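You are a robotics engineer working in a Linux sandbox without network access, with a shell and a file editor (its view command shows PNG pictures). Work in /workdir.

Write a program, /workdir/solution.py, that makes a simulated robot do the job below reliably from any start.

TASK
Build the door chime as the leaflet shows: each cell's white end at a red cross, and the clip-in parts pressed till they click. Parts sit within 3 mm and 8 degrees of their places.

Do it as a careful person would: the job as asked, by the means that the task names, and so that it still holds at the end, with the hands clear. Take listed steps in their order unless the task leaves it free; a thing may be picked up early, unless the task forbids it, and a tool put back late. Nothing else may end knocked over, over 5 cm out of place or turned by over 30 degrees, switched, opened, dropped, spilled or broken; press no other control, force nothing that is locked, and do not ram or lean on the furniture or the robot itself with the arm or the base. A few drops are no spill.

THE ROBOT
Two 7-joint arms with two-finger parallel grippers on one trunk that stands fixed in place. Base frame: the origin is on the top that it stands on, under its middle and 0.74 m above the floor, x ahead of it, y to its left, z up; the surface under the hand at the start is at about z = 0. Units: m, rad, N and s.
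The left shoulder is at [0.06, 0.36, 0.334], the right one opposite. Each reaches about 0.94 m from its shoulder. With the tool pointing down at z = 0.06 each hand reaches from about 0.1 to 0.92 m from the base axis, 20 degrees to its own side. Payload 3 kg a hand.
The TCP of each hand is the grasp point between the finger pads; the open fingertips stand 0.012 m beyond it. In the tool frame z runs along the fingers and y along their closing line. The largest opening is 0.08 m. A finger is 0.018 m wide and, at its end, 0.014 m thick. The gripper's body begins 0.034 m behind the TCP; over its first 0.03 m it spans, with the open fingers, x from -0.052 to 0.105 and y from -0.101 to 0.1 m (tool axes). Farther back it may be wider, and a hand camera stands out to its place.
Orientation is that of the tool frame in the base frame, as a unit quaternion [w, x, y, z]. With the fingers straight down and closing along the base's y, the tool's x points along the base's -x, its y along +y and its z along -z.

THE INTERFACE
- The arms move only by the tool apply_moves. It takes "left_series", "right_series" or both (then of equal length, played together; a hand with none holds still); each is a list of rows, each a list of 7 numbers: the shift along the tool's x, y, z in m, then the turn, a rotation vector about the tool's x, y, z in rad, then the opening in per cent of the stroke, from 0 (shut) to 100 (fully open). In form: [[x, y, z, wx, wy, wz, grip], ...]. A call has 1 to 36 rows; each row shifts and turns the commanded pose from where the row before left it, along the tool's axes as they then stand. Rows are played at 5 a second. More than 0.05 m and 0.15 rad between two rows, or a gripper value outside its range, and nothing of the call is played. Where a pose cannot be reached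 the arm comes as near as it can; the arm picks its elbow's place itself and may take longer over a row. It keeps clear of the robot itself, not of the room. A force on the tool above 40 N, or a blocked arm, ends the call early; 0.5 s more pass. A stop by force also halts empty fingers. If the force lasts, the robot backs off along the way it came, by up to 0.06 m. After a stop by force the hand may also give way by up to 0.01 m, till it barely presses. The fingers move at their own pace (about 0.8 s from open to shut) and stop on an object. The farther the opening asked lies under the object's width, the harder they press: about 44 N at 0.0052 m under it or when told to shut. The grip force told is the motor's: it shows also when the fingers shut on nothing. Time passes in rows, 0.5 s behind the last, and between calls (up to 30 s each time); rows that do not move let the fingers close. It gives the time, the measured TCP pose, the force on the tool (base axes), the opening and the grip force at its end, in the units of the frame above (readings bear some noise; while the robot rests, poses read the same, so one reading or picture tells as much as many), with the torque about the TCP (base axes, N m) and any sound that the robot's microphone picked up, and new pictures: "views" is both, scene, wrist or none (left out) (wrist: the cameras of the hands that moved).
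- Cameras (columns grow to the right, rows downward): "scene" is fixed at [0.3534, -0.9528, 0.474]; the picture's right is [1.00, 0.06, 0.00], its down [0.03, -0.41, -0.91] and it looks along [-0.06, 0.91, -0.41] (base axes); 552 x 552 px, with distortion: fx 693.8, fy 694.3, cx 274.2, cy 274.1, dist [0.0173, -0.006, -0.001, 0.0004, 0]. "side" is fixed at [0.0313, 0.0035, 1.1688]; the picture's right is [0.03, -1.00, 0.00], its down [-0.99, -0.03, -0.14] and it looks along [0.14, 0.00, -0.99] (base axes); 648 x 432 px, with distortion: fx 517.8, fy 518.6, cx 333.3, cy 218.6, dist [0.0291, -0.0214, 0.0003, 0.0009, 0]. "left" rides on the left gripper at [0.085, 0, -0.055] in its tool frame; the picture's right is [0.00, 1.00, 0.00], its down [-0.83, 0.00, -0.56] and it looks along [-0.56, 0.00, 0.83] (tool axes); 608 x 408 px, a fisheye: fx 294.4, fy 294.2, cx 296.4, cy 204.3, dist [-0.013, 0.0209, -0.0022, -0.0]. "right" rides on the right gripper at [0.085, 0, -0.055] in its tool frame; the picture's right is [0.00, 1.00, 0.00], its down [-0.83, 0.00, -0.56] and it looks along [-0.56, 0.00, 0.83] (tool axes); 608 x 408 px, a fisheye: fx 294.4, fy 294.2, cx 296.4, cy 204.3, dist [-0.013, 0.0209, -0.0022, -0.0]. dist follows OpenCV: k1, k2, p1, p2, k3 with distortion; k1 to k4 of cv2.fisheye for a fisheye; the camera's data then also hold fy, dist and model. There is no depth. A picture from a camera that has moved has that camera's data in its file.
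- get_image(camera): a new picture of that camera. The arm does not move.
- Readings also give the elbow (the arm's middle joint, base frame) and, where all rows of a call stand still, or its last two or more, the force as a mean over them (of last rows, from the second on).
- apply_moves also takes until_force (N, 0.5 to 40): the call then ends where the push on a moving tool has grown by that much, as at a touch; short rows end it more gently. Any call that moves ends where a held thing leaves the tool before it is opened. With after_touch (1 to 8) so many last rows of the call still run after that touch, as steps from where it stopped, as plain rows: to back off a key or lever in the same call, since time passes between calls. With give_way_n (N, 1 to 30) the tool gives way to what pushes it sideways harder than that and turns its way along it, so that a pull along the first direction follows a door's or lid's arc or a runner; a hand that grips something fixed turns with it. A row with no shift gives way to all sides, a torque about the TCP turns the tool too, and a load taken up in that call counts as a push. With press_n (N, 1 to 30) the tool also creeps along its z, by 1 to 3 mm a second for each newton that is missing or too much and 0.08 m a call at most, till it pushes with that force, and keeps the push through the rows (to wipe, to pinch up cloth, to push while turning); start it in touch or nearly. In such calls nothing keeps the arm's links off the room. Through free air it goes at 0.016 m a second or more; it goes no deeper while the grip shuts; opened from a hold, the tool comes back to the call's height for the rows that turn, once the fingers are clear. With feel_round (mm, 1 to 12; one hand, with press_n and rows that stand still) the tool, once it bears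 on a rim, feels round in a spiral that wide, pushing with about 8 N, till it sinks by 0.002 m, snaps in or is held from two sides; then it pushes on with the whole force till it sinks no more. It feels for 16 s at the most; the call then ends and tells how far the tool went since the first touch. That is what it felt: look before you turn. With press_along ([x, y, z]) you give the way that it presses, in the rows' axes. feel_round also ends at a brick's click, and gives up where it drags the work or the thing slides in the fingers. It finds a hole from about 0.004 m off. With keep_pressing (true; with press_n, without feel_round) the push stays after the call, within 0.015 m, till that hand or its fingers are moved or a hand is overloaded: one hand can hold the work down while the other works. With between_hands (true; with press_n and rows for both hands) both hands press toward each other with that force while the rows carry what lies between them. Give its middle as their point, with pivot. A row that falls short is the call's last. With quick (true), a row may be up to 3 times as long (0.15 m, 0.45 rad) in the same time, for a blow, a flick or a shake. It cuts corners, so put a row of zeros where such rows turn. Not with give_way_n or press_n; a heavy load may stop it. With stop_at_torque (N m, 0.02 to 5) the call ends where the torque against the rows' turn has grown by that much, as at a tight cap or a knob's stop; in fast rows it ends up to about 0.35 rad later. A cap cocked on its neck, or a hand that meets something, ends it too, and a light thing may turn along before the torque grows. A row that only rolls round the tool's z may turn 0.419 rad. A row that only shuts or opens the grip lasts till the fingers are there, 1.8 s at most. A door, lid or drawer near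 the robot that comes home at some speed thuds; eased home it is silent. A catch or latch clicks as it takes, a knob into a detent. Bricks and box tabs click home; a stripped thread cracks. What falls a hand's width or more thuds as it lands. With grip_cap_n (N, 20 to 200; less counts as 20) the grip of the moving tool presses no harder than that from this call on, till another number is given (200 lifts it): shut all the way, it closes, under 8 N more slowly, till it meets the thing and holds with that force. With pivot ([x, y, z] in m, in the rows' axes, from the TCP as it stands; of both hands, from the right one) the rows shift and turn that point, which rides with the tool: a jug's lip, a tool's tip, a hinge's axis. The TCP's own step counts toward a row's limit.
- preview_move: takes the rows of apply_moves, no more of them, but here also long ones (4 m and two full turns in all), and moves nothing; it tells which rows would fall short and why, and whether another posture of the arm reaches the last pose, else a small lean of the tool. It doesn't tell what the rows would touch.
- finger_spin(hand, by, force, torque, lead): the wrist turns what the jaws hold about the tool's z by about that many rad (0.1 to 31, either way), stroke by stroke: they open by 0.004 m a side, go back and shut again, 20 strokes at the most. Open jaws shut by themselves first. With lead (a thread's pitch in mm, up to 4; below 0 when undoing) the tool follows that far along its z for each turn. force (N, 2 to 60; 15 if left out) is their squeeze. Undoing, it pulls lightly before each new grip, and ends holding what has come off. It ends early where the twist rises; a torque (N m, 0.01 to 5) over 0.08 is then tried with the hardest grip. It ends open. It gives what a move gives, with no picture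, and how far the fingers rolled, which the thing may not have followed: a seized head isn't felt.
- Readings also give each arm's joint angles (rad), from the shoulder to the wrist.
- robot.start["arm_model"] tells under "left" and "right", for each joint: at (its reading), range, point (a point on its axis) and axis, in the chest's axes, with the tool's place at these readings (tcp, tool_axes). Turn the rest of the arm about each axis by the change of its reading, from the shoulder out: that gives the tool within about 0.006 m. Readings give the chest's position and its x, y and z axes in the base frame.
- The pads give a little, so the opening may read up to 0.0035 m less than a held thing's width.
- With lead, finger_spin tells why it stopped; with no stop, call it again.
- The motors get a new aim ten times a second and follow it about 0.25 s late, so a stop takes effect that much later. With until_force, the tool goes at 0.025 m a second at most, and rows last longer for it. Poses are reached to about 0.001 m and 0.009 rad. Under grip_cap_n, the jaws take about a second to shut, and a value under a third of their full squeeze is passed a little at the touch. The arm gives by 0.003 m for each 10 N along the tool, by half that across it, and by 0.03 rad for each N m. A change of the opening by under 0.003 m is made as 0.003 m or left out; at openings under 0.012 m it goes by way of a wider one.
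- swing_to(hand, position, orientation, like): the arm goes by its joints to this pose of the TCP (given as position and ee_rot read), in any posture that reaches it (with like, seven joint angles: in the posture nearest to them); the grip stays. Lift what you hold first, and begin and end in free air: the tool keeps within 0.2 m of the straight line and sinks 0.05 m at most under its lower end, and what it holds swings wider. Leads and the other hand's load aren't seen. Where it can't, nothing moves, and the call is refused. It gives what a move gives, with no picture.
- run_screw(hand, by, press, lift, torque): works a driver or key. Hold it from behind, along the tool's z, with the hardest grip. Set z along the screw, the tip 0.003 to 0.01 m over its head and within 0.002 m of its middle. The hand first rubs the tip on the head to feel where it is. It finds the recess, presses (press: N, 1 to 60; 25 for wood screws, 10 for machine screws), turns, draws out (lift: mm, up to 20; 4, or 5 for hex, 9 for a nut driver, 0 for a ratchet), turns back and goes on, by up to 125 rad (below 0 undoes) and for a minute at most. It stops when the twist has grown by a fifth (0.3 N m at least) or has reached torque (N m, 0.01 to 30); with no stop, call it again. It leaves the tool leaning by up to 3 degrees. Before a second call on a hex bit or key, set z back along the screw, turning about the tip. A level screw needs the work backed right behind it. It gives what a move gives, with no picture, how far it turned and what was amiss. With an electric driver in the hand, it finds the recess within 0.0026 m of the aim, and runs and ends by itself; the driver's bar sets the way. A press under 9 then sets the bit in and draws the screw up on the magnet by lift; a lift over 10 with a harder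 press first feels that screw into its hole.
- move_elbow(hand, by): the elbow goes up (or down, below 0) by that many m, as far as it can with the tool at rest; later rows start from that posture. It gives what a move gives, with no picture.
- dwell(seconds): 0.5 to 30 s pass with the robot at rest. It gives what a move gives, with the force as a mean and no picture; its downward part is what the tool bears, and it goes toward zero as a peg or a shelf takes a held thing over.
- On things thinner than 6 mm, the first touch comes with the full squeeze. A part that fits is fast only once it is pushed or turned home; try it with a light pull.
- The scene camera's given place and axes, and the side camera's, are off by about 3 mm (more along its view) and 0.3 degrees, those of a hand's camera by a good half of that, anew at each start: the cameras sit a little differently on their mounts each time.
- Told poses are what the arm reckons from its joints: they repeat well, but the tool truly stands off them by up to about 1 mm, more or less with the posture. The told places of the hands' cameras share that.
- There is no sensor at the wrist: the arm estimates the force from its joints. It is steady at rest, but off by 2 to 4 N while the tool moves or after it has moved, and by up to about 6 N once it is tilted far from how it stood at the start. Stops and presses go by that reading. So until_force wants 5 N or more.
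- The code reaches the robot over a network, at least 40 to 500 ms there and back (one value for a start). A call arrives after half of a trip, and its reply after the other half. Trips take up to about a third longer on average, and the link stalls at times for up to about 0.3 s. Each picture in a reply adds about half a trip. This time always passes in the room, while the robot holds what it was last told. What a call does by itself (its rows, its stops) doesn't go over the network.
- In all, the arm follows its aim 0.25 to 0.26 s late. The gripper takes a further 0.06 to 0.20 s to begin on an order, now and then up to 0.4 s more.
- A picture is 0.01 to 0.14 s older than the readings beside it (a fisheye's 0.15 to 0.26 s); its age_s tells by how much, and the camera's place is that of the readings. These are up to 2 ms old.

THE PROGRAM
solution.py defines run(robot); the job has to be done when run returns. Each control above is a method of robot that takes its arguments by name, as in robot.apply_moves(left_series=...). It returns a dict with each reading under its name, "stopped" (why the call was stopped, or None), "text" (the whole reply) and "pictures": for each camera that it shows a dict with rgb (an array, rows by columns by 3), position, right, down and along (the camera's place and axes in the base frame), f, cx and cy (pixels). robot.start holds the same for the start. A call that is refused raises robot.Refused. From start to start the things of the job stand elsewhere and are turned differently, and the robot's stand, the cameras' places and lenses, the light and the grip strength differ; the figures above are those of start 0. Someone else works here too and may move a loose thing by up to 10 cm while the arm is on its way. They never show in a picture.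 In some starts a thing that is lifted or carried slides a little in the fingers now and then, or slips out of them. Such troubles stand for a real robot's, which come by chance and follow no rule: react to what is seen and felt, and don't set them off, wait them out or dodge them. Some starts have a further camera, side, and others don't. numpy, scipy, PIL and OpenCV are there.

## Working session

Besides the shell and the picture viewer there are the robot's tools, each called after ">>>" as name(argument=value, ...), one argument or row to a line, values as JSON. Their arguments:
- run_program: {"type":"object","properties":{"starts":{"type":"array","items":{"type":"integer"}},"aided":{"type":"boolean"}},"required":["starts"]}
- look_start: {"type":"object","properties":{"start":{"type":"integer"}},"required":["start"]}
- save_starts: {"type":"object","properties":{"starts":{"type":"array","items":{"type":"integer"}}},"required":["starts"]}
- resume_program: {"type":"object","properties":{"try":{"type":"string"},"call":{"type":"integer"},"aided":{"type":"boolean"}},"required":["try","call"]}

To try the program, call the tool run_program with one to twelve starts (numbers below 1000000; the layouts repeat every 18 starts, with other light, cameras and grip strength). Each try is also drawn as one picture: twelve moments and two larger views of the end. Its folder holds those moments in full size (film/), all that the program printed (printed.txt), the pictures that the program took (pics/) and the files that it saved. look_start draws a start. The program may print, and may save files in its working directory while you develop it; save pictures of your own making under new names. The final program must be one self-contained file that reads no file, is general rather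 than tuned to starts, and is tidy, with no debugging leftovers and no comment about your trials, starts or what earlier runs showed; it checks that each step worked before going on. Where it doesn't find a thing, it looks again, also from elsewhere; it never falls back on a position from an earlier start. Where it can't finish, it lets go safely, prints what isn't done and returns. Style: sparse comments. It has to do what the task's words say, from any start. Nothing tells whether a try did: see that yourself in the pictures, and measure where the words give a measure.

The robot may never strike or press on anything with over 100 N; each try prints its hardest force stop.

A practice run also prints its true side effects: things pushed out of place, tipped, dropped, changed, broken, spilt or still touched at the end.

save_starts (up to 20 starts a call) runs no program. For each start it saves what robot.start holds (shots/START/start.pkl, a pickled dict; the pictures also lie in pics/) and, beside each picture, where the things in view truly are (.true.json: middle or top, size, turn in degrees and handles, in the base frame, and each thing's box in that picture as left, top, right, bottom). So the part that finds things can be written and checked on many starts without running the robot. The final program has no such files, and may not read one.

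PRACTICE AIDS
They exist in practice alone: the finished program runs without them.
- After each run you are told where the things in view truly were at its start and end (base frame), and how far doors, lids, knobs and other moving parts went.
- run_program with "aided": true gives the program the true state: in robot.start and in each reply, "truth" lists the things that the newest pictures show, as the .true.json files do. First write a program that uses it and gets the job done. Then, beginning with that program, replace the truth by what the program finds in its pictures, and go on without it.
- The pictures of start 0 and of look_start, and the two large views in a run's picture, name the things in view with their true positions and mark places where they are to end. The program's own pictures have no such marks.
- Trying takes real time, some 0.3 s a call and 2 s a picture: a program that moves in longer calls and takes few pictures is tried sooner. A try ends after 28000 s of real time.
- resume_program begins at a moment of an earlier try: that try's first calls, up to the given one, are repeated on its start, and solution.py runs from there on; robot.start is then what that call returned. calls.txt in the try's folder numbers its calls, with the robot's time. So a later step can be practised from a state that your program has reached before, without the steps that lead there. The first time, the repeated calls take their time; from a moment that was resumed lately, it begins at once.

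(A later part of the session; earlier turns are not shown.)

View /workdir/v/a.png

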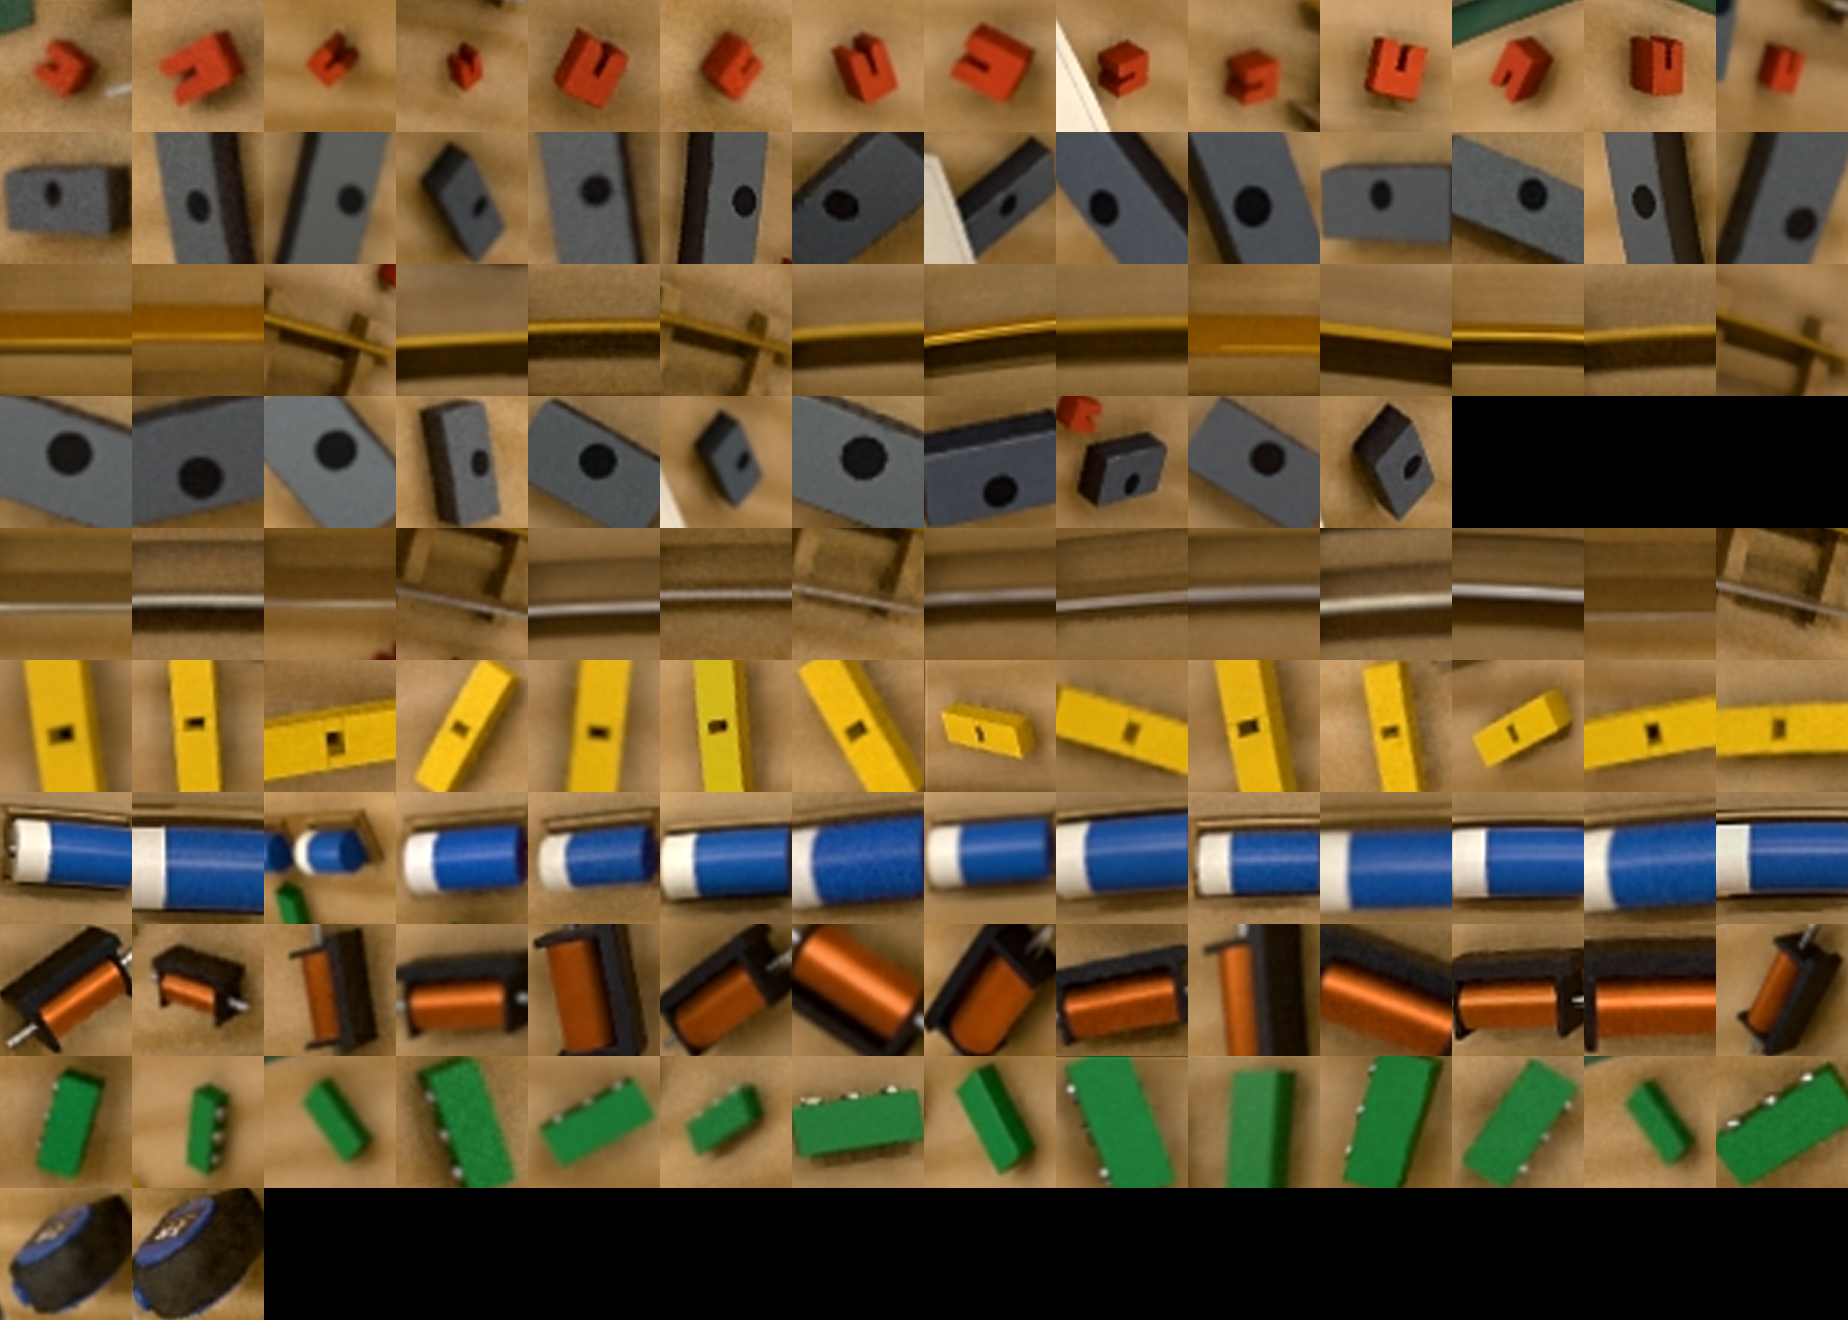

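```bash
cd /workdir; python - <<'E'
import re
s=open('src/a_geom.py').read()
s=s.replace('''    def __init__(self, outline, axis, span, paint, smooth=False, traced=True):''','''    def __init__(self, outline, axis, span, paint, traced=True, solid=True):''')
s=s.replace('''        self.curved = np.r_[np.full(count, smooth), False, False]
        self.paint, self.traced = paint, traced''','''        self.paint, self.traced, self.solid = paint, traced, solid''')
s=s.replace("paint, smooth=True, **options)","paint, **options)")
s=s.replace('''        self.curved = np.concatenate([prism.curved for prism in prisms])
''','')
s=s.replace('''        self.bounds = np.array([(prism.corners.min(0), prism.corners.max(0)) for prism in prisms])
''','''        self.bounds = np.array([(prism.corners.min(0), prism.corners.max(0)) for prism in prisms if prism.solid])
''')
s=s.replace('''def unit(vectors):''','''def yawed(yaw, axes=np.eye(3)):
    return rot(yaw * EZ) @ axes


def unit(vectors):''')
open('src/a_geom.py','w').write(s)
E
cat > src/b_models.py <<'E'


# ---------------------------------------------------------------- the kit and the hand (sizes in mm)

# Each paint as seen on a top face and on a side face, with the picture balanced on the table's wood.
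COLOURS = {
    "unknown": ((128, 128, 128), (128, 128, 128)), "wood": ((170, 130, 80), (95, 68, 34)),
    "mat": ((45, 85, 65), (28, 50, 35)), "white": ((228, 218, 198), (165, 145, 115)),
    "grey": ((92, 95, 102), (50, 40, 38)), "black": ((40, 38, 42), (26, 20, 16)),
    "red": ((205, 58, 28), (140, 30, 10)), "green": ((32, 128, 58), (22, 80, 24)),
    "yellow": ((228, 178, 20), (180, 125, 8)), "blue": ((28, 75, 175), (20, 40, 100)),
    "copper": ((200, 90, 25), (125, 45, 8)), "brass": ((200, 150, 25), (120, 75, 12)),
    "steel": ((175, 165, 160), (120, 92, 58)),
}
PAINTS = list(COLOURS)
UNKNOWN, WOOD, MAT, WHITE = range(4)
SHADES = np.array(list(COLOURS.values()), float)
CAMERA = frame((0.085, 0, -0.055), rot(-34.3 * DEG * EY) @ rot(90 * DEG * EZ))
PLATE_TOP = 6.8 * MM
RACK_FLOOR, TRAY_FLOOR = 6 * MM, 4 * MM


def pocket(u, v, half_u, half_v, rim=6.0, lined=True):
    prisms = []
    for side in (1, -1):
        profile = [(0, 0), (2.8, 0), (2.8, rim), (1.5, rim), (0, rim - 1.5)]
        prisms.append(Prism([(v + side * (half_v + out), z) for out, z in profile], 0, about(half_u + 2.8, u), "white"))
        prisms.append(Prism([(z, u + side * (half_u + out)) for out, z in profile], 1, about(half_v + 2.8, v), "white"))
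    return prisms + lined * [block(about(half_u, u), about(half_v, v), (0, rim - 1.5), "grey", solid=False)]


def plate_shape():
    arc = [(112 + 8 * np.cos(angle), 84 + 8 * np.sin(angle)) for angle in np.radians([0, 30, 60, 90])]
    half = arc + [(-x, y) for x, y in arc[::-1]]
    prisms = [Prism(half + [(-x, -y) for x, y in half], 2, (-5, 0), "white"),
              block(about(142), about(107), (-6.8, -5), "mat", traced=False),
              block(about(7, 83), about(4.6), (0, 27), "white"), block(about(4, 83), about(2.5), (27, 36), "white")]
    for u, v, half_u, half_v in [(-79, 0, 12, 30), (-27, 0, 12, 30), (19, 0, 7, 24), (0, 77, 31, 10), (0, -77, 42, 10)]:
        prisms += pocket(u, v, half_u + 0.3, half_v + 0.3)
    for side in (1, -1):
        prisms += pocket(side * 46.9, 50, 8.3, 9.3) + pocket(side * 55.2, -50, 8.3, 9.3) + pocket(83, side * 21, 25.5, 13.3, 9.0, False)
        prisms += [block(about(3, side * u), about(5, v), (0, 18), "white") for u, v in ((89, 50), (104, -50))]
        prisms += [block(about(0.5, 83 + end), about(5, side * 21), (8, 18), "steel", traced=False) for end in (26.4, -26.4)]
        for u, half_u, half_v, paint in ((15, 6.9, 1.8, "red"), (15, 1.8, 6.9, "red"), (-15, 6, 1.8, "black")):
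            prisms.append(block(about(half_u, 83 + side * u), about(half_v, side * 21), (0, 0.05), paint, solid=False))
    return Shape(prisms)


def hand_shape(opening):
    """The hand with some margin, as it hides things from its own camera."""
    half = opening / 2 / MM
    prisms = [block(about(27), about(104), (-110, -32), "unknown")]
    for side in (1, -1):
        prisms.append(block(about(10.5), (side * (half - 1), side * (half + 15)), (-6.5, 14), "unknown"))
        shank = [(side * (half + y), z) for y, z in ((2, -5), (16, 2), (29, -24), (29, -34), (8, -34))]
        prisms.append(Prism(shank, 0, about(12), "unknown"))
    return Shape(prisms)


class Kind:
    """A sort of part. Its origin is the middle of its underside as it sits in the chime.

    body: the half sizes of the box in which the fingers take it; rests: the axes that may point up, the likeliest
    first; seat_grip: the closing axis and the height of the grasp point for putting it in."""

    def __init__(self, name, prisms, paint, body, rests, seat_grip, reversible=True):
        self.name, self.shape, self.paint = name, Shape(prisms), PAINTS.index(paint)
        self.body = np.array(body) * MM
        self.centre = self.body[2] * EZ
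        self.rests, self.seat_axis, self.seat_height = rests, seat_grip[0], seat_grip[1] * MM
        self.twins = [np.eye(4)] + reversible * [frame(axes=yawed(np.pi))]

    def resting(self, up, yaw, place, floor=0.0):
        """Its pose with that axis up and its centre over the place."""
        along = EX if abs(up[0]) < 0.5 else EY
        axes = yawed(yaw, np.array([along, np.cross(up, along), up]))
        height = floor + self.centre @ up - (self.shape.corners @ up).min()
        return frame(np.r_[place[:2], height] - axes @ self.centre, axes)


def resonator(name, half):
    prisms = [block(about(half), about(10), (0, 34), "grey"), rod(1, (22, 0), 7.3, about(10.05), "black", solid=False)]
    return Kind(name, prisms, "grey", (half, 10, 17), (EY, EZ, EX, -EZ), (1, 26))


def tone_bar(name, half, paint):
    return Kind(name, [block(about(half), about(1.5), (0, 26), paint)], paint, (half, 1.5, 13), (EZ, EY), (1, 30))


COIL = Kind("coil", [block(about(12), about(30), (0, 6.5), "black"), rod(1, (21, 0), 10.7, about(23), "copper"),
                     block(about(11), (23, 26.5), (6.5, 33), "black"), block(about(11), (-26.5, -23), (6.5, 33), "black"),
                     rod(1, (21, 0), 2.3, about(42), "steel", 8, traced=False)],
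            "copper", (11, 26.5, 16.5), (EX, EZ, -EZ), (0, 24))
TERMINAL = Kind("terminal block", [block(about(7), about(24), (0, 20), "green")]
                + [rod(2, (0, y), 3.7, (20, 22), "steel", 10, traced=False) for y in (-15, 0, 15)],
                "green", (7, 24, 10), (EX, EZ, -EZ, EY), (0, 20.5))
CELL = Kind("cell", [rod(0, (0, 13), 13, (-25, 12), "blue", 24), rod(0, (0, 13), 13, (12, 24.5), "white", 24)],
            "blue", (25, 13, 13), (EZ, EX, -EX), (0, 32), reversible=False)
STRAP = Kind("strap", [block(about(9), (side * 2.8, side * 32), (0, 12), "yellow") for side in (1, -1)]
             + [block((side * 4.3, side * 9), about(2.8), (0, 12), "yellow") for side in (1, -1)]
             + [block(about(4.3), about(2.8), (0.1, 11.9), "black", solid=False)],
             "yellow", (9, 32, 6), (EZ, EX, EY), (0, 14.5))
MOUNT = Kind("bar mount", [block(about(8), about(9), (0, 12), "red")]
             + [Prism([(side * y, z) for y, z in ((1.75, 12), (9, 12), (9, 23), (3.75, 23), (1.75, 21))], 0, about(8), "red")
                for side in (1, -1)],
             "red", (8, 9, 11.5), (EX, EZ, EY, -EZ), (0, 21))
SHORT_RESONATOR, LONG_RESONATOR = resonator("short resonator", 31), resonator("long resonator", 42)
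SHORT_BAR, LONG_BAR = tone_bar("short tone bar", 85, "steel"), tone_bar("long tone bar", 100, "brass")
PLATE = plate_shape()
LEAFLET = Shape([Prism([(0, 0), (193, 0), (145, 265)], 0, about(210), "unknown")])

# The leaflet's steps in order: the part, its place on the plate and its turn there.
STEPS = [(kind, frame(np.array(place) * MM, yawed(turn))) for kind, place, turn in [
    (COIL, (-79, 0, 0), 0), (COIL, (-27, 0, 0), 0), (TERMINAL, (19, 0, 0), 0),
    (CELL, (83, 21, 0), 0), (CELL, (83, -21, 0), np.pi), (STRAP, (83, 0, 27), 0),
    (LONG_RESONATOR, (0, -77, 0), 0), (SHORT_RESONATOR, (0, 77, 0), 0),
    (MOUNT, (55.2, -50, 0), 0), (MOUNT, (-55.2, -50, 0), 0), (MOUNT, (46.9, 50, 0), 0), (MOUNT, (-46.9, 50, 0), 0),
    (LONG_BAR, (0, -50, 12), 0), (SHORT_BAR, (0, 50, 12), 0)]]
E
python - <<'E'
s=open('/workdir/src/c_view.py').read()
a=s.index('    def __init__(self, picture'); b=s.index('        self.focal =')
s=s[:a]+'''    def __init__(self, picture, opening, mount):
        self.image = balanced(picture["rgb"].astype(np.float32))
'''+s[b:]
s=s.replace('''class View:''','''def tone(colours):
    """Log colour with the brightness played down, so that shade counts less than paint."""
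    logs = np.log(np.maximum(colours, 0) + 14)
    return logs - 0.55 * logs.mean(-1, keepdims=True)


def paint_costs(colours):
    """How unlike each paint the colours are, allowing for any shade from a bright top to a dim side."""
    top, side = tone(SHADES[:, 0]), tone(SHADES[:, 1])
    run = side - top
    away = (tone(colours)[..., None, :] - top).astype(np.float32)
    share = np.clip(np.sum(away * run, -1) / (np.sum(run ** 2, -1) + 1e-9), -0.4, 1.4)
    costs = np.linalg.norm(away - share[..., None] * run, axis=-1)
    costs[..., UNKNOWN] = 0.3
    return costs


def balanced(image):
    red, green, blue = np.log(image[::4, ::4].reshape(-1, 3) + 1).T
    wood = (green > 3.8) & (np.abs(red - green - 0.27) < 0.2) & (np.abs(green - blue - 0.5) < 0.25)
    if wood.sum() < 200:
        return image
    return image * (SHADES[WOOD, 0] / np.median(image[::4, ::4].reshape(-1, 3)[wood], 0)).astype(np.float32)


class View:''')
a=s.index('    def render('); b=s.index('class Outline')
s=s[:a]+'''    def render(self, rays, scene):
        """Depth, paint and colour of what each ray meets: the table, the hand, or one of the scene's (shape, pose)."""
        origin = self.pose[:3, 3]
        depth = origin[2] / np.maximum(-rays[:, 2], 1e-6)
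        paint, rise = np.where(depth < 1.0, WOOD, UNKNOWN), np.ones(len(rays))
        for shape, pose in scene + [(self.hand, self.tool)]:
            reach, face = shape.cast(apply(inverse(pose), origin), rays @ pose[:3, :3])
            nearer = reach < depth + 8 * MM * (paint == WOOD)
            depth[nearer], paint[nearer], rise[nearer] = reach[nearer], shape.paint[face[nearer]], shape.planes[face[nearer], :3] @ pose[2, :3]
        return depth, paint, shaded(paint, rise)

    def render_over(self, rays, shape, pose, behind):
        """Draws one more shape into a rendering; also tells which rays meet it."""
        depth, paint, colour = behind
        reach, face = shape.cast(apply(inverse(pose), self.pose[:3, 3]), rays @ pose[:3, :3])
        met = reach < depth + np.where(paint == UNKNOWN, 0, 4 * MM)
        own = shaded(shape.paint[face], shape.planes[face, :3] @ pose[2, :3])
        return np.where(met, reach, np.inf), np.where(met, shape.paint[face], paint), np.where(met[:, None], own, colour), met


def shaded(paint, rise):
    return SHADES[paint, 1] + (SHADES[paint, 0] - SHADES[paint, 1]) * np.clip(rise, 0, 1)[:, None]


'''+s[b:]
s=s.replace("self.opening, self.mount = opening, mount","self.hand, self.mount = hand_shape(opening), mount")
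a=s.index('        scene = [(shape, pose), (hand_shape'); b=s.index('        here = apply(pose, self.points)')
s=s[:a]+'''        behind = view.render(unit(rays), others)
        sides = [view.render_over(unit(rays + across * side * 2e-5), shape, pose, behind) for side in (1, -1)]
        (depth_a, paint_a, colour_a, _), (depth_b, paint_b, colour_b, _) = sides
        contrast = tone(colour_a) - tone(colour_b)
        keep = np.abs(np.minimum(depth_a, depth_b) - np.linalg.norm(rays, axis=1)) < 1.2 * MM
        keep &= (np.linalg.norm(contrast, axis=1) > 0.2) & (paint_a != UNKNOWN) & (paint_b != UNKNOWN)
        self.points, self.fold, self.contrast = points[keep], (paint_a == paint_b)[keep], unit(contrast[keep])
'''+s[b:]
s=s.replace("others, folds=True, spacing","others, spacing").replace("axes=np.eye(3), folds=True):","axes=np.eye(3)):").replace("Outline(view, shape, pose, others, folds)","Outline(view, shape, pose, others)")
open('/workdir/src/c_view.py','w').write(s)
E
cat > src/c_wfind.py <<'E'


# ---------------------------------------------------------------- finding things

ON_TABLE = (8 * MM, 8 * MM, 0.7 * MM, 0.003, 0.003, 0.2)
ASKEW = (8 * MM, 8 * MM, 6 * MM, 0.3, 0.3, 0.3)
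CHART_STEP = 2 * MM
CHART = np.stack(np.meshgrid(np.arange(0, 0.95, CHART_STEP), np.arange(-0.9, 0.9, CHART_STEP), indexing="ij"), -1)


def paint_map(view, scene):
    """The paint that each pixel seems to have, and the paint that the scene would show there."""
    height, width = view.image.shape[:2]
    pixels = np.stack(np.meshgrid(np.arange(1, width, 4) + 0.5, np.arange(1, height, 4) + 0.5), -1)
    expected = view.render(view.rays(pixels.reshape(-1, 2)), scene)[1].reshape(pixels.shape[:2]) * view.covers(pixels)
    if view.paints is None:
        view.paints = paint_costs(cv2.GaussianBlur(view.image, (0, 0), 0.8)).argmin(-1).astype(np.uint8)
    return view.paints, cv2.resize(expected.astype(np.uint8), (width, height), interpolation=cv2.INTER_NEAREST)


def blobs(view, kind, paints, expected):
    """Points at the height of a lying part under the patches of its paint that the scene doesn't account for."""
    accounted = cv2.dilate(np.isin(expected, (UNKNOWN, kind.paint)).astype(np.uint8), np.ones((5, 5), np.uint8))
    mask = cv2.morphologyEx(((paints == kind.paint) & (accounted == 0)).astype(np.uint8), cv2.MORPH_OPEN, np.ones((3, 3), np.uint8))
    _, _, stats, centres = cv2.connectedComponentsWithStats(mask)
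    places = []
    for area, ray in zip(stats[1:, cv2.CC_STAT_AREA], view.rays(centres[1:])):
        distance = (view.pose[2, 3] - 0.015) / max(-ray[2], 1e-3)
        faces = 4 * kind.body.prod() / kind.body
        if distance < 0.65 and 0.25 * faces.min() < area * (distance / view.focal[0]) ** 2 < 2.5 * faces.sum():
            places.append(view.pose[:3, 3] + ray * distance)
    return places


class Patch:
    """The pixels of a view around a place, against which poses of a part are scored."""

    def __init__(self, view, kind, place, others):
        self.view, self.kind = view, kind
        self.distance = np.linalg.norm(place - view.pose[:3, 3])
        radius = (1.2 * kind.shape.radius + 0.008) / self.distance * view.focal[0]
        steps = np.arange(-radius, radius, max(radius / 30, 1))
        pixels = view.project(place) + np.stack(np.meshgrid(steps, steps), -1).reshape(-1, 2)
        pixels = pixels[view.covers(pixels)]
        self.rays, self.tones = view.rays(pixels), np.zeros((0, 3))
        self.behind = view.render(self.rays, others)
        colours = view.sample(pixels) if len(pixels) else self.tones
        costs = paint_costs(colours)
        self.tones, self.keyed = tone(colours), (costs.argmin(1) == kind.paint) & ~np.isin(self.behind[1], (UNKNOWN, kind.paint))
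        self.background = np.minimum(costs[np.arange(len(costs)), self.behind[1]], 0.4)
        self.pixel = (max(radius / 30, 1) * self.distance / view.focal[0]) ** 2

    def centred(self, pose):
        """The pose shifted level so that the part's main paint lies where the picture has it."""
        _, paint, _, met = self.view.render_over(self.rays, self.kind.shape, pose, self.behind)
        drawn = met & (paint == self.kind.paint)
        if not drawn.any() or not self.keyed.any():
            return pose
        seen, drawn = self.rays[self.keyed].mean(0), self.rays[drawn].mean(0)
        drop = self.view.pose[2, 3] - apply(pose, self.kind.centre)[2]
        return shifted(pose, (drawn / drawn[2] - seen / seen[2]) * drop)

    def gain(self, pose):
        """How much better the part explains the pixels than what lies behind it, and over what area (square m)."""
        _, _, colour, met = self.view.render_over(self.rays, self.kind.shape, pose, self.behind)
        cost = np.minimum(np.linalg.norm(self.tones[met] - tone(colour[met]), axis=1), 0.5)
        return np.array([np.sum(self.background[met] - cost + 0.08), met.sum()]) * self.pixel


class Sighting:
    """A fitted pose of a part. worth: colour evidence; quality: share of edges found; lead: its lead over other poses."""

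    def __init__(self, kind, pose, patches, others, sigma, reaches=(5, 3, 2)):
        self.pose, self.quality = fit([patch.view for patch in patches], kind.shape, pose, others, sigma, reaches)
        gain, area = sum(patch.gain(self.pose) for patch in patches)
        self.match, self.worth, self.lead = gain / max(area, 1e-9), gain * (1 + self.quality), 1.0

    def good(self):
        return self.quality > 0.5 and self.match > 0.1


def turn_between(kind, first, second):
    """The least turn between two poses of a part, leaving out what its symmetry hides."""
    if kind is CELL:
        return np.arccos(np.clip(first[:3, 0] @ second[:3, 0], -1, 1))
    if kind in (STRAP, SHORT_BAR, LONG_BAR):
        return np.arccos(np.clip(np.abs(np.sum(first[:3, :3] * second[:3, :3], 0)).min(), 0, 1))
    return min(gap(first @ twin, second)[1] for twin in kind.twins)


def identify(views, kind, place, others, floor=0.0, sigma=ON_TABLE, rests=None):
    """Tries every way in which the part can lie at that place; the last view leads."""
    patches = [Patch(view, kind, place, others) for view in views]
    guesses = []
    for up in rests or kind.rests:
        poses = [patches[-1].centred(kind.resting(up, yaw, place, floor)) for yaw in np.arange(0, 360, 15) * DEG]
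        gains = np.array([patches[-1].gain(pose)[0] for pose in poses])
        peaks = np.flatnonzero((gains >= np.roll(gains, 1)) & (gains > np.roll(gains, -1)))
        guesses += [(gains[peak], poses[peak]) for peak in peaks]
    guesses.sort(key=lambda guess: -guess[0])
    sightings = []
    for gain, pose in guesses:
        if len(sightings) < 8 and gain > 0.6 * guesses[0][0] and all(turn_between(kind, pose, s.pose) > 0.3 for s in sightings):
            sightings.append(Sighting(kind, pose, patches, others, sigma))
    if not sightings:
        return None
    best = max(sightings, key=lambda sighting: sighting.worth)
    rivals = [sighting.worth for sighting in sightings if turn_between(kind, sighting.pose, best.pose) > 0.5]
    best.lead = 1 - max(rivals, default=0) / max(best.worth, 1e-9)
    return best
E
sed -i 's/        self.hand, self.mount = hand_shape(opening), mount/        self.hand, self.mount, self.paints = hand_shape(opening), mount, None/' src/c_view.py
cat > t2.py <<'E'
from dev import *
from truth import things
import time
from collections import defaultdict
KN={'bar mount':MOUNT,'striker coil':COIL,'terminal block':TERMINAL,'chime cell':CELL,'cell strap':STRAP,'short resonator':SHORT_RESONATOR,'long resonator':LONG_RESONATOR}
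def scene_of(T):
    sc=[]
    for t in T:
        if 'leaflet' in t['name']: R=yawed(t['yaw']*DEG); sc.append((LEAFLET,frame(np.r_[t['centre'][:2],0]-R@[0,.0965,0],R)))
        if 'back plate' in t['name']: sc.append((PLATE,frame(np.r_[t['centre'][:2],PLATE_TOP],yawed(t['yaw']*DEG))))
    return sc
if __name__=='__main__':
  T=things(3); sc=scene_of(T); ims=[]; cols=defaultdict(list)
  for f in sorted(glob.glob('runs/006_start3/p0[1-4]*.pkl')+glob.glob('runs/003_start3/p0[23]*part.pkl')):
    v=View(pic(f),.08,CAMERA); t0=time.time(); pm=paint_map(v,sc); out=[]
    for n,k in KN.items():
        for p in blobs(v,k,*pm):
            if np.linalg.norm(p-v.pose[:3,3])>0.25: continue
            s=identify([v],k,p,sc,TRAY_FLOOR if k is CELL else 0)
            if s is None: continue
            c=apply(s.pose,k.centre); tt=min((t for t in T if t['name']==n),key=lambda t:np.linalg.norm(np.array(t['centre'])-c))
            up=s.pose[2,:3].round(); yaw=np.degrees(np.arctan2(s.pose[1,2],s.pose[0,2]))
            print(f[5:22],n,'d',round(np.linalg.norm(p-v.pose[:3,3]),2),'err',((c-tt['centre'])*1e3).round(1),'up',up,'yaw',round((yaw-tt['yaw'])%360),'q %.2f m %.2f lead %.2f'%(s.quality,s.match,s.lead),s.good())
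    print('   t',round(time.time()-t0,1))
E
python t2.py
```

```text
003_start3/p020_p striker coil d 0.16 err [ 1.4 -2.7 -1. ] up [ 1.  0. -0.] yaw 360 q 0.46 m 0.06 lead 1.00 False
003_start3/p020_p terminal block d 0.25 err [-0.3  1.4 -0.7] up [ 1.  0. -0.] yaw 357 q 0.75 m 0.09 lead 0.00 False
003_start3/p020_p cell strap d 0.13 err [-0.7  0.5 -0.2] up [-0.  0.  1.] yaw 95 q 0.79 m 0.21 lead 0.49 True
   t 2.1
003_start3/p021_p terminal block d 0.16 err [ 3.9 -0.1  0.1] up [ 1. -0.  0.] yaw 4 q 0.44 m 0.07 lead 0.13 False
003_start3/p021_p chime cell d 0.14 err [-1.3  1.5 -0.3] up [-0. -0.  1.] yaw 94 q 0.83 m 0.11 lead 0.16 True
003_start3/p021_p chime cell d 0.15 err [-4.9  5.5 -0. ] up [-0.  0.  1.] yaw 62 q 0.19 m 0.08 lead 1.00 False
003_start3/p021_p chime cell d 0.16 err [-4.9  5.5  0. ] up [-0.  0.  1.] yaw 60 q 0.17 m 0.08 lead 1.00 False
   t 2.0
003_start3/p022_p striker coil d 0.14 err [-1.5  1.1 -0.5] up [ 1. -0. -0.] yaw 359 q 0.69 m 0.09 lead 1.00 False
003_start3/p022_p striker coil d 0.16 err [ 0.4 -1.  -1.9] up [ 1.  0. -0.] yaw 360 q 0.92 m 0.04 lead 1.00 False
003_start3/p022_p terminal block d 0.13 err [-0.3  1.  -0.6] up [ 1. -0. -0.] yaw 360 q 0.84 m 0.21 lead 0.08 True
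   t 2.5
003_start3/p023_p striker coil d 0.14 err [-0.3  0.1 -1.7] up [ 1.  0. -0.] yaw 360 q 0.73 m 0.05 lead 1.00 False
003_start3/p023_p terminal block d 0.15 err [-0.8  1.3 -0.8] up [ 1. -0.  0.] yaw 360 q 0.76 m 0.13 lead 0.08 True
   t 1.5
003_start3/p024_p striker coil d 0.14 err [-0.4  1.6 -2.2] up [ 1. -0. -0.] yaw 359 q 0.64 m 0.06 lead 1.00 False
003_start3/p024_p cell strap d 0.17 err [-0.7  2.5 -0.8] up [0. 0. 1.] yaw 29 q 0.89 m 0.18 lead 0.09 True
   t 1.1
003_start3/p025_p bar mount d 0.2 err [-2.1  1.1 -0.5] up [ 1. -0. -0.] yaw 184 q 0.83 m 0.16 lead 0.12 True
003_start3/p025_p cell strap d 0.14 err [148.3 486.5   2.4] up [ 1. -0. -0.] yaw 268 q 0.34 m 0.05 lead 0.41 False
003_start3/p025_p short resonator d 0.11 err [ 0.   0.4 -2. ] up [-0.  1.  0.] yaw 270 q 0.95 m 0.33 lead 0.20 True
003_start3/p025_p long resonator d 0.11 err [-129.   299.4   -1.9] up [-0.  1.  0.] yaw 218 q 0.58 m 0.17 lead 0.26 True
   t 1.7
003_start3/p026_p short resonator d 0.13 err [ 0.3  0.5 -1.8] up [-0.  1.  0.] yaw 271 q 0.68 m 0.22 lead 0.10 True
003_start3/p026_p long resonator d 0.13 err [-128.6  297.9   -1.6] up [0. 1. 0.] yaw 38 q 0.30 m 0.08 lead 0.02 False
   t 0.9
003_start3/p027_p bar mount d 0.13 err [-0.4 -0.8 -0.9] up [ 1.  0. -0.] yaw 180 q 0.87 m 0.21 lead 0.16 True
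003_start3/p027_p short resonator d 0.24 err [18.8 -5.3 -0.1] up [-0.  1. -0.] yaw 179 q 0.43 m 0.14 lead 0.03 False
003_start3/p027_p long resonator d 0.24 err [-101.   299.5   -0.1] up [ 0.  1. -0.] yaw 308 q 0.42 m 0.13 lead 0.20 False
   t 1.4
003_start3/p028_p bar mount d 0.16 err [ 2.  -1.5 -0. ] up [ 1.  0. -0.] yaw 269 q 0.35 m 0.13 lead 0.20 False
003_start3/p028_p bar mount d 0.14 err [ 0.2 -0.3 -0.7] up [ 1. -0.  0.] yaw 180 q 0.98 m 0.24 lead 0.49 True
003_start3/p028_p short resonator d 0.15 err [ 6.3 -1.3  0. ] up [ 0.  1. -0.] yaw 77 q 0.55 m 0.08 lead 0.00 False
003_start3/p028_p short resonator d 0.22 err [ 129.3 -300.    -0.8] up [-0.  1.  0.] yaw 321 q 0.51 m 0.22 lead 0.12 True
003_start3/p028_p long resonator d 0.22 err [ 0.4 -1.1 -1. ] up [-0.  1.  0.] yaw 268 q 0.85 m 0.25 lead 0.10 True
   t 4.0
003_start3/p029_p bar mount d 0.14 err [-0.5  0.  -1. ] up [ 1. -0. -0.] yaw 179 q 0.89 m 0.21 lead 0.17 True
003_start3/p029_p bar mount d 0.17 err [ 0.8 -0.2  0.2] up [1. 0. 0.] yaw 262 q 0.49 m 0.17 lead 0.08 False
003_start3/p029_p short resonator d 0.16 err [ 117.8 -297.5   -1.3] up [ 0.  1. -0.] yaw 141 q 0.60 m 0.22 lead 0.01 True
003_start3/p029_p long resonator d 0.16 err [-5.  -0.  -1.7] up [ 0.  1. -0.] yaw 90 q 0.58 m 0.15 lead 0.04 True
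   t 4.3
003_start3/p030_p bar mount d 0.15 err [-0.1  0.6 -1.1] up [ 1. -0. -0.] yaw 181 q 0.79 m 0.20 lead 0.15 True
003_start3/p030_p bar mount d 0.21 err [-0.3 -0.9 -0.2] up [ 1.  0. -0.] yaw 246 q 0.61 m 0.14 lead 0.41 True
003_start3/p030_p chime cell d 0.22 err [ 1.4 11.6 -0.1] up [-0.  0.  1.] yaw 59 q 0.55 m 0.04 lead 1.00 False
003_start3/p030_p short resonator d 0.14 err [ 118.3 -297.6   -1.8] up [-0.  1. -0.] yaw 320 q 0.66 m 0.21 lead 0.01 True
003_start3/p030_p long resonator d 0.14 err [-7.8  1.  -1.8] up [ 0.  1. -0.] yaw 269 q 0.53 m 0.08 lead 0.51 False
   t 3.1
006_start3/p010_p bar mount d 0.19 err [-1.8  1.3 -0.1] up [ 1. -0.  0.] yaw 177 q 0.89 m 0.19 lead 0.03 True
   t 1.4
006_start3/p011_p cell strap d 0.23 err [ 5.3 -0.5 -0.1] up [-0. -0.  1.] yaw 192 q 0.53 m 0.17 lead 0.11 True
   t 3.6
006_start3/p012_p cell strap d 0.17 err [-0.1  6.9  2.7] up [ 1. -0. -0.] yaw 183 q 0.34 m 0.08 lead 1.00 False
   t 2.8
   t 2.4
006_start3/p014_l cell strap d 0.14 err [ 0.6 -1.  -1.5] up [0. 0. 1.] yaw 24 q 0.81 m 0.24 lead 0.44 True
006_start3/p014_l short resonator d 0.11 err [ -45.7 -369.9    0.3] up [-0.  1.  0.] yaw 251 q 0.16 m 0.04 lead 0.15 False
006_start3/p014_l short resonator d 0.13 err [ -44.4 -371.9    0.3] up [-0.  1. -0.] yaw 58 q 0.07 m 0.06 lead 0.10 False
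   t 2.9
   t 2.5
006_start3/p016_s striker coil d 0.16 err [-1.  -1.6 -1.3] up [ 1.  0. -0.] yaw 360 q 0.72 m 0.10 lead 1.00 False
006_start3/p016_s striker coil d 0.16 err [-1.  -1.6 -1.3] up [ 1.  0. -0.] yaw 360 q 0.75 m 0.10 lead 1.00 True
006_start3/p016_s terminal block d 0.22 err [ 0.1 -0.1 -0.7] up [ 1. -0. -0.] yaw 177 q 0.81 m 0.16 lead 0.01 True
006_start3/p016_s cell strap d 0.13 err [14.7  0.4  0.7] up [-0.  0.  1.] yaw 93 q 0.48 m 0.12 lead 0.06 False
   t 3.9
006_start3/p017_s chime cell d 0.22 err [ 2.3 -1.4 -0.4] up [ 0. -0.  1.] yaw 75 q 0.48 m 0.07 lead 0.32 False
006_start3/p017_s cell strap d 0.13 err [ 0.4 -1.8  0.3] up [ 0. -0.  1.] yaw 349 q 0.86 m 0.23 lead 0.42 True
   t 2.1
006_start3/p018_c chime cell d 0.14 err [-1.8  4.8  0.3] up [0. 0. 1.] yaw 284 q 0.41 m 0.06 lead 0.08 False
006_start3/p018_c chime cell d 0.16 err [-2.   2.   0.4] up [ 0. -0.  1.] yaw 266 q 0.61 m 0.10 lead 1.00 False
006_start3/p018_c chime cell d 0.14 err [-1.8  2.   0.2] up [0. 0. 1.] yaw 283 q 0.41 m 0.07 lead 0.05 False
   t 2.5
006_start3/p019_c chime cell d 0.17 err [ 0.7 -0.7 -2.2] up [0. 0. 1.] yaw 271 q 0.97 m 0.15 lead 0.70 True
006_start3/p019_c chime cell d 0.15 err [-0.3  6.5 -0.5] up [ 0. -0.  1.] yaw 47 q 0.40 m 0.07 lead 0.23 False
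006_start3/p019_c chime cell d 0.16 err [-0.6  2.2 -0.2] up [0. 0. 1.] yaw 277 q 0.47 m 0.08 lead 0.43 False
   t 1.5
006_start3/p020_c chime cell d 0.15 err [-0.  -2.6  0.4] up [0. 0. 1.] yaw 279 q 0.68 m 0.16 lead 0.29 True
006_start3/p020_c chime cell d 0.14 err [ 0.2  2.3 -0.8] up [ 0. -0.  1.] yaw 227 q 0.31 m 0.09 lead 0.19 False
   t 1.9
006_start3/p021_c chime cell d 0.12 err [-0.8  5.5 -0.7] up [-0. -0.  1.] yaw 348 q 0.58 m 0.11 lead 0.10 True
006_start3/p021_c chime cell d 0.16 err [-1.2  3.8 -0.2] up [0. 0. 1.] yaw 294 q 0.36 m 0.05 lead 1.00 False
   t 1.7
006_start3/p022_t striker coil d 0.16 err [-2.5  0.9 -0.2] up [ 1. -0. -0.] yaw 360 q 0.94 m 0.05 lead 1.00 False
006_start3/p022_t striker coil d 0.15 err [-1.6 -1.4 -1. ] up [ 1.  0. -0.] yaw 360 q 0.90 m 0.10 lead 1.00 False
006_start3/p022_t terminal block d 0.13 err [ 3.2 -0.2 -0.2] up [ 1. -0. -0.] yaw 180 q 0.62 m 0.20 lead 0.18 True
006_start3/p022_t chime cell d 0.24 err [-1.1 15.  -0. ] up [ 0. -0.  1.] yaw 268 q 0.60 m 0.12 lead 1.00 True
   t 2.3
006_start3/p023_t striker coil d 0.13 err [-0.5  3.3 -1.9] up [ 1. -0.  0.] yaw 359 q 0.68 m 0.16 lead 1.00 True
006_start3/p023_t striker coil d 0.16 err [ 1.  -0.  -1.8] up [ 1.  0. -0.] yaw 360 q 0.77 m 0.06 lead 1.00 False
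006_start3/p023_t terminal block d 0.14 err [ 0.2  1.5 -1. ] up [ 1.  0. -0.] yaw 359 q 0.83 m 0.13 lead 0.07 True
   t 1.3
006_start3/p024_t striker coil d 0.13 err [-0.7 -2.7 -1.6] up [ 1. -0. -0.] yaw 360 q 0.86 m 0.13 lead 1.00 True
006_start3/p024_t terminal block d 0.13 err [ 5.2 -7.1 16.5] up [0. 1. 0.] yaw 90 q 0.55 m 0.22 lead 0.05 True
   t 2.7
006_start3/p025_t terminal block d 0.14 err [ 0.3 -0.4 -1.4] up [1. 0. 0.] yaw 360 q 0.82 m 0.15 lead 0.12 True
   t 1.1
006_start3/p026_c striker coil d 0.21 err [-2.9  3.2 -0.3] up [ 1. -0. -0.] yaw 360 q 0.88 m 0.07 lead 0.58 False
006_start3/p026_c striker coil d 0.17 err [  8.  -97.5  -1.6] up [ 1.  0. -0.] yaw 354 q 0.95 m 0.11 lead 1.00 True
006_start3/p026_c terminal block d 0.15 err [-1.   1.7 -0.4] up [ 1. -0. -0.] yaw 359 q 1.00 m 0.19 lead 0.12 True
006_start3/p026_c chime cell d 0.23 err [-3.3  1.7 -0.1] up [0. 0. 1.] yaw 263 q 0.59 m 0.15 lead 0.45 True
006_start3/p026_c short resonator d 0.2 err [ -92.  -590.3    7.2] up [ 0.  0. -1.] yaw 249 q 0.16 m 0.04 lead 0.30 False
006_start3/p026_c long resonator d 0.2 err [-220.8 -283.1    6.9] up [-0.  0. -1.] yaw 164 q 0.28 m 0.03 lead 0.10 False
   t 3.3
006_start3/p027_c striker coil d 0.19 err [  9.4 -95.6  -1.2] up [ 1.  0. -0.] yaw 354 q 0.85 m 0.05 lead 1.00 False
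006_start3/p027_c terminal block d 0.15 err [ 0.3  1.9 -1. ] up [ 1. -0.  0.] yaw 360 q 0.72 m 0.14 lead 0.03 True
   t 1.6
006_start3/p028_c striker coil d 0.15 err [  8.2 -98.3  -0.2] up [ 1.  0. -0.] yaw 354 q 0.97 m 0.11 lead 0.41 True
006_start3/p028_c terminal block d 0.15 err [-0.9 -3.3  4.7] up [-0.  0. -1.] yaw 51 q 0.73 m 0.09 lead 0.09 False
006_start3/p028_c short resonator d 0.15 err [ -10.4 -829.3   21. ] up [1. 0. 0.] yaw 70 q 0.18 m 0.12 lead 0.07 False
006_start3/p028_c long resonator d 0.15 err [-136.7 -525.8   32. ] up [ 1. -0.  0.] yaw 176 q 0.30 m 0.09 lead 0.13 False
   t 2.0
006_start3/p029_c striker coil d 0.11 err [  8.6 -97.2  -0.7] up [1. 0. 0.] yaw 354 q 0.64 m 0.07 lead 1.00 False
006_start3/p029_c terminal block d 0.19 err [ 0.1  0.5 -0.9] up [ 1. -0.  0.] yaw 360 q 0.98 m 0.07 lead 0.19 False
   t 1.6
006_start3/p030_s short resonator d 0.14 err [-0.5  0.4 -1.1] up [-0.  1. -0.] yaw 269 q 0.97 m 0.30 lead 0.17 True
006_start3/p030_s long resonator d 0.14 err [-142.9  299.4   32. ] up [ 1.  0. -0.] yaw 129 q 0.43 m 0.19 lead 0.00 False
   t 1.6
006_start3/p031_s short resonator d 0.14 err [ 0.2  0.4 -1.3] up [-0.  1.  0.] yaw 271 q 0.69 m 0.17 lead 0.09 True
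006_start3/p031_s long resonator d 0.14 err [-129.5  299.2   -1.2] up [-0.  1. -0.] yaw 218 q 0.39 m 0.05 lead 0.05 False
   t 1.9
006_start3/p032_s bar mount d 0.22 err [ 0.  -0.4 -0. ] up [1. 0. 0.] yaw 79 q 0.29 m 0.09 lead 0.17 False
006_start3/p032_s short resonator d 0.14 err [-0.   0.5 -1.2] up [ 0.  1. -0.] yaw 270 q 0.98 m 0.22 lead 0.13 True
006_start3/p032_s long resonator d 0.14 err [-129.   299.6   -1.1] up [ 0.  1. -0.] yaw 219 q 0.60 m 0.07 lead 0.07 False
   t 2.6
006_start3/p033_s short resonator d 0.14 err [ 0.4  0.2 -2. ] up [-0.  1. -0.] yaw 269 q 0.87 m 0.23 lead 0.11 True
006_start3/p033_s long resonator d 0.14 err [-125.9  294.    -0.8] up [ 0.  1. -0.] yaw 36 q 0.27 m 0.08 lead 0.21 False
   t 3.1
006_start3/p034_r bar mount d 0.2 err [-0.8  1.3 -0.5] up [ 1.  0. -0.] yaw 180 q 0.84 m 0.24 lead 0.26 True
006_start3/p034_r short resonator d 0.16 err [-0.1  0.4 -1.3] up [-0.  1.  0.] yaw 270 q 0.97 m 0.25 lead 0.19 True
006_start3/p034_r long resonator d 0.16 err [-128.7  299.4   -0.5] up [0. 1. 0.] yaw 220 q 0.55 m 0.12 lead 0.35 True
   t 3.0
006_start3/p035_r bar mount d 0.2 err [-1.2  0.8 -0.6] up [ 1. -0. -0.] yaw 181 q 0.98 m 0.18 lead 0.18 True
006_start3/p035_r short resonator d 0.13 err [-0.1  0.6 -1. ] up [ 0.  1. -0.] yaw 270 q 0.96 m 0.36 lead 0.22 True
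006_start3/p035_r long resonator d 0.13 err [-129.1  299.5   -0.5] up [ 0.  1. -0.] yaw 219 q 0.60 m 0.20 lead 0.09 True
   t 2.5
006_start3/p036_r bar mount d 0.2 err [-3.5  9.4  3.5] up [-0. -0. -1.] yaw 94 q 0.48 m 0.02 lead 0.67 False
006_start3/p036_r short resonator d 0.17 err [-0.3  0.3 -1.4] up [-0.  1.  0.] yaw 270 q 0.77 m 0.19 lead 0.20 True
006_start3/p036_r long resonator d 0.17 err [-129.   299.4   -0.7] up [0. 1. 0.] yaw 219 q 0.37 m 0.07 lead 1.00 False
   t 1.9
006_start3/p037_r short resonator d 0.17 err [-0.1  0.  -1.7] up [0. 1. 0.] yaw 270 q 0.76 m 0.18 lead 0.20 True
006_start3/p037_r long resonator d 0.17 err [-127.8  293.3    0. ] up [ 0.  1. -0.] yaw 208 q 0.14 m 0.02 lead 1.00 False
   t 1.8
006_start3/p038_m bar mount d 0.14 err [-0.9 -0.3 -0.8] up [ 1. -0. -0.] yaw 180 q 0.82 m 0.33 lead 0.17 True
006_start3/p038_m bar mount d 0.16 err [-1.1  0.8 -0.8] up [ 1.  0. -0.] yaw 179 q 1.00 m 0.25 lead 0.20 True
006_start3/p038_m short resonator d 0.2 err [-0.1 -0.4 -0.8] up [ 0.  1. -0.] yaw 270 q 0.90 m 0.23 lead 0.23 True
006_start3/p038_m short resonator d 0.21 err [ 128.2 -297.7   -0.4] up [-0.  1.  0.] yaw 324 q 0.40 m 0.25 lead 0.17 False
006_start3/p038_m long resonator d 0.2 err [-134.9  307.9   -0.7] up [-0.  1. -0.] yaw 39 q 0.81 m 0.20 lead 0.01 True
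006_start3/p038_m long resonator d 0.21 err [-0.7 -0.7 -1.9] up [-0.  1. -0.] yaw 268 q 0.77 m 0.26 lead 0.16 True
   t 3.2
006_start3/p039_m bar mount d 0.17 err [-1.9 -1.7 -0.1] up [ 1. -0. -0.] yaw 100 q 0.36 m 0.14 lead 0.25 False
006_start3/p039_m bar mount d 0.14 err [-1. -0. -1.] up [ 1. -0.  0.] yaw 180 q 0.97 m 0.19 lead 0.08 True
006_start3/p039_m short resonator d 0.16 err [ 8.3 -2.2  0.2] up [-0.  1.  0.] yaw 68 q 0.49 m 0.09 lead 0.03 False
006_start3/p039_m short resonator d 0.22 err [ 127.5 -297.5   -0.7] up [-0.  1.  0.] yaw 323 q 0.36 m 0.23 lead 0.12 False
006_start3/p039_m long resonator d 0.16 err [-119.3  301.     7. ] up [-0. -0. -1.] yaw 26 q 0.38 m 0.04 lead 0.00 False
006_start3/p039_m long resonator d 0.22 err [-0.4 -0.4 -1.9] up [ 0.  1. -0.] yaw 268 q 0.80 m 0.25 lead 0.11 True
   t 3.4
006_start3/p040_m bar mount d 0.14 err [-0.5  0.1 -0.6] up [ 1. -0.  0.] yaw 180 q 0.55 m 0.25 lead 0.06 True
006_start3/p040_m bar mount d 0.18 err [-0.7  1.3 -0.6] up [ 1.  0. -0.] yaw 179 q 0.94 m 0.24 lead 0.14 True
   t 2.0
006_start3/p041_m bar mount d 0.14 err [ 0.  -0.2 -0.8] up [ 1.  0. -0.] yaw 180 q 0.82 m 0.26 lead 0.21 True
006_start3/p041_m bar mount d 0.21 err [-0.2  2.1 -0.3] up [ 1.  0. -0.] yaw 179 q 1.00 m 0.17 lead 0.06 True
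   t 1.8
006_start3/p042_l bar mount d 0.16 err [-0.9 -0.3 -0.4] up [ 1. -0. -0.] yaw 179 q 0.93 m 0.25 lead 0.13 True
006_start3/p042_l bar mount d 0.21 err [-0.6 -1.4 -0.4] up [ 1. -0.  0.] yaw 179 q 0.79 m 0.19 lead 0.08 True
006_start3/p042_l chime cell d 0.23 err [-1.  10.1 -0.1] up [0. 0. 1.] yaw 271 q 0.54 m 0.07 lead 1.00 False
006_start3/p042_l short resonator d 0.14 err [ 128.3 -299.4   -0.9] up [ 0.  1. -0.] yaw 321 q 0.74 m 0.32 lead 0.17 True
006_start3/p042_l long resonator d 0.14 err [-0.7 -0.4 -1.3] up [ 0.  1. -0.] yaw 270 q 1.00 m 0.31 lead 0.13 True
   t 2.2
006_start3/p043_l bar mount d 0.15 err [-1.6 -0.5 -0.6] up [ 1. -0.  0.] yaw 180 q 0.73 m 0.17 lead 0.13 True
006_start3/p043_l bar mount d 0.21 err [-1.  -1.5 -0.7] up [ 1. -0.  0.] yaw 178 q 0.90 m 0.16 lead 0.10 True
006_start3/p043_l short resonator d 0.13 err [ 117.5 -298.1   -1.8] up [-0.  1. -0.] yaw 321 q 0.69 m 0.22 lead 0.02 True
006_start3/p043_l long resonator d 0.13 err [-11.8   0.9  -1.6] up [-0.  1. -0.] yaw 270 q 0.50 m 0.08 lead 0.24 False
   t 3.2
006_start3/p044_l bar mount d 0.15 err [-0.7  0.6 -0.9] up [ 1. -0. -0.] yaw 180 q 0.85 m 0.23 lead 0.14 True
006_start3/p044_l short resonator d 0.14 err [ 115.7 -289.2   20.9] up [ 1. -0.  0.] yaw 50 q 0.42 m 0.28 lead 0.02 False
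006_start3/p044_l long resonator d 0.14 err [-20.2   2.9  -1.2] up [ 0.  1. -0.] yaw 270 q 0.46 m 0.11 lead 0.01 False
   t 2.7
006_start3/p045_l bar mount d 0.12 err [-0.1  0.2 -0.5] up [ 1. -0.  0.] yaw 180 q 0.60 m 0.26 lead 0.10 True
006_start3/p045_l short resonator d 0.14 err [ 118.1 -297.8    0.1] up [-0.  1.  0.] yaw 321 q 0.47 m 0.20 lead 0.02 False
006_start3/p045_l long resonator d 0.14 err [-8.9 -1.9 -0. ] up [-0.  1.  0.] yaw 80 q 0.17 m 0.12 lead 0.03 False
   t 2.5
   t 0.7
   t 0.5
   t 0.5
```

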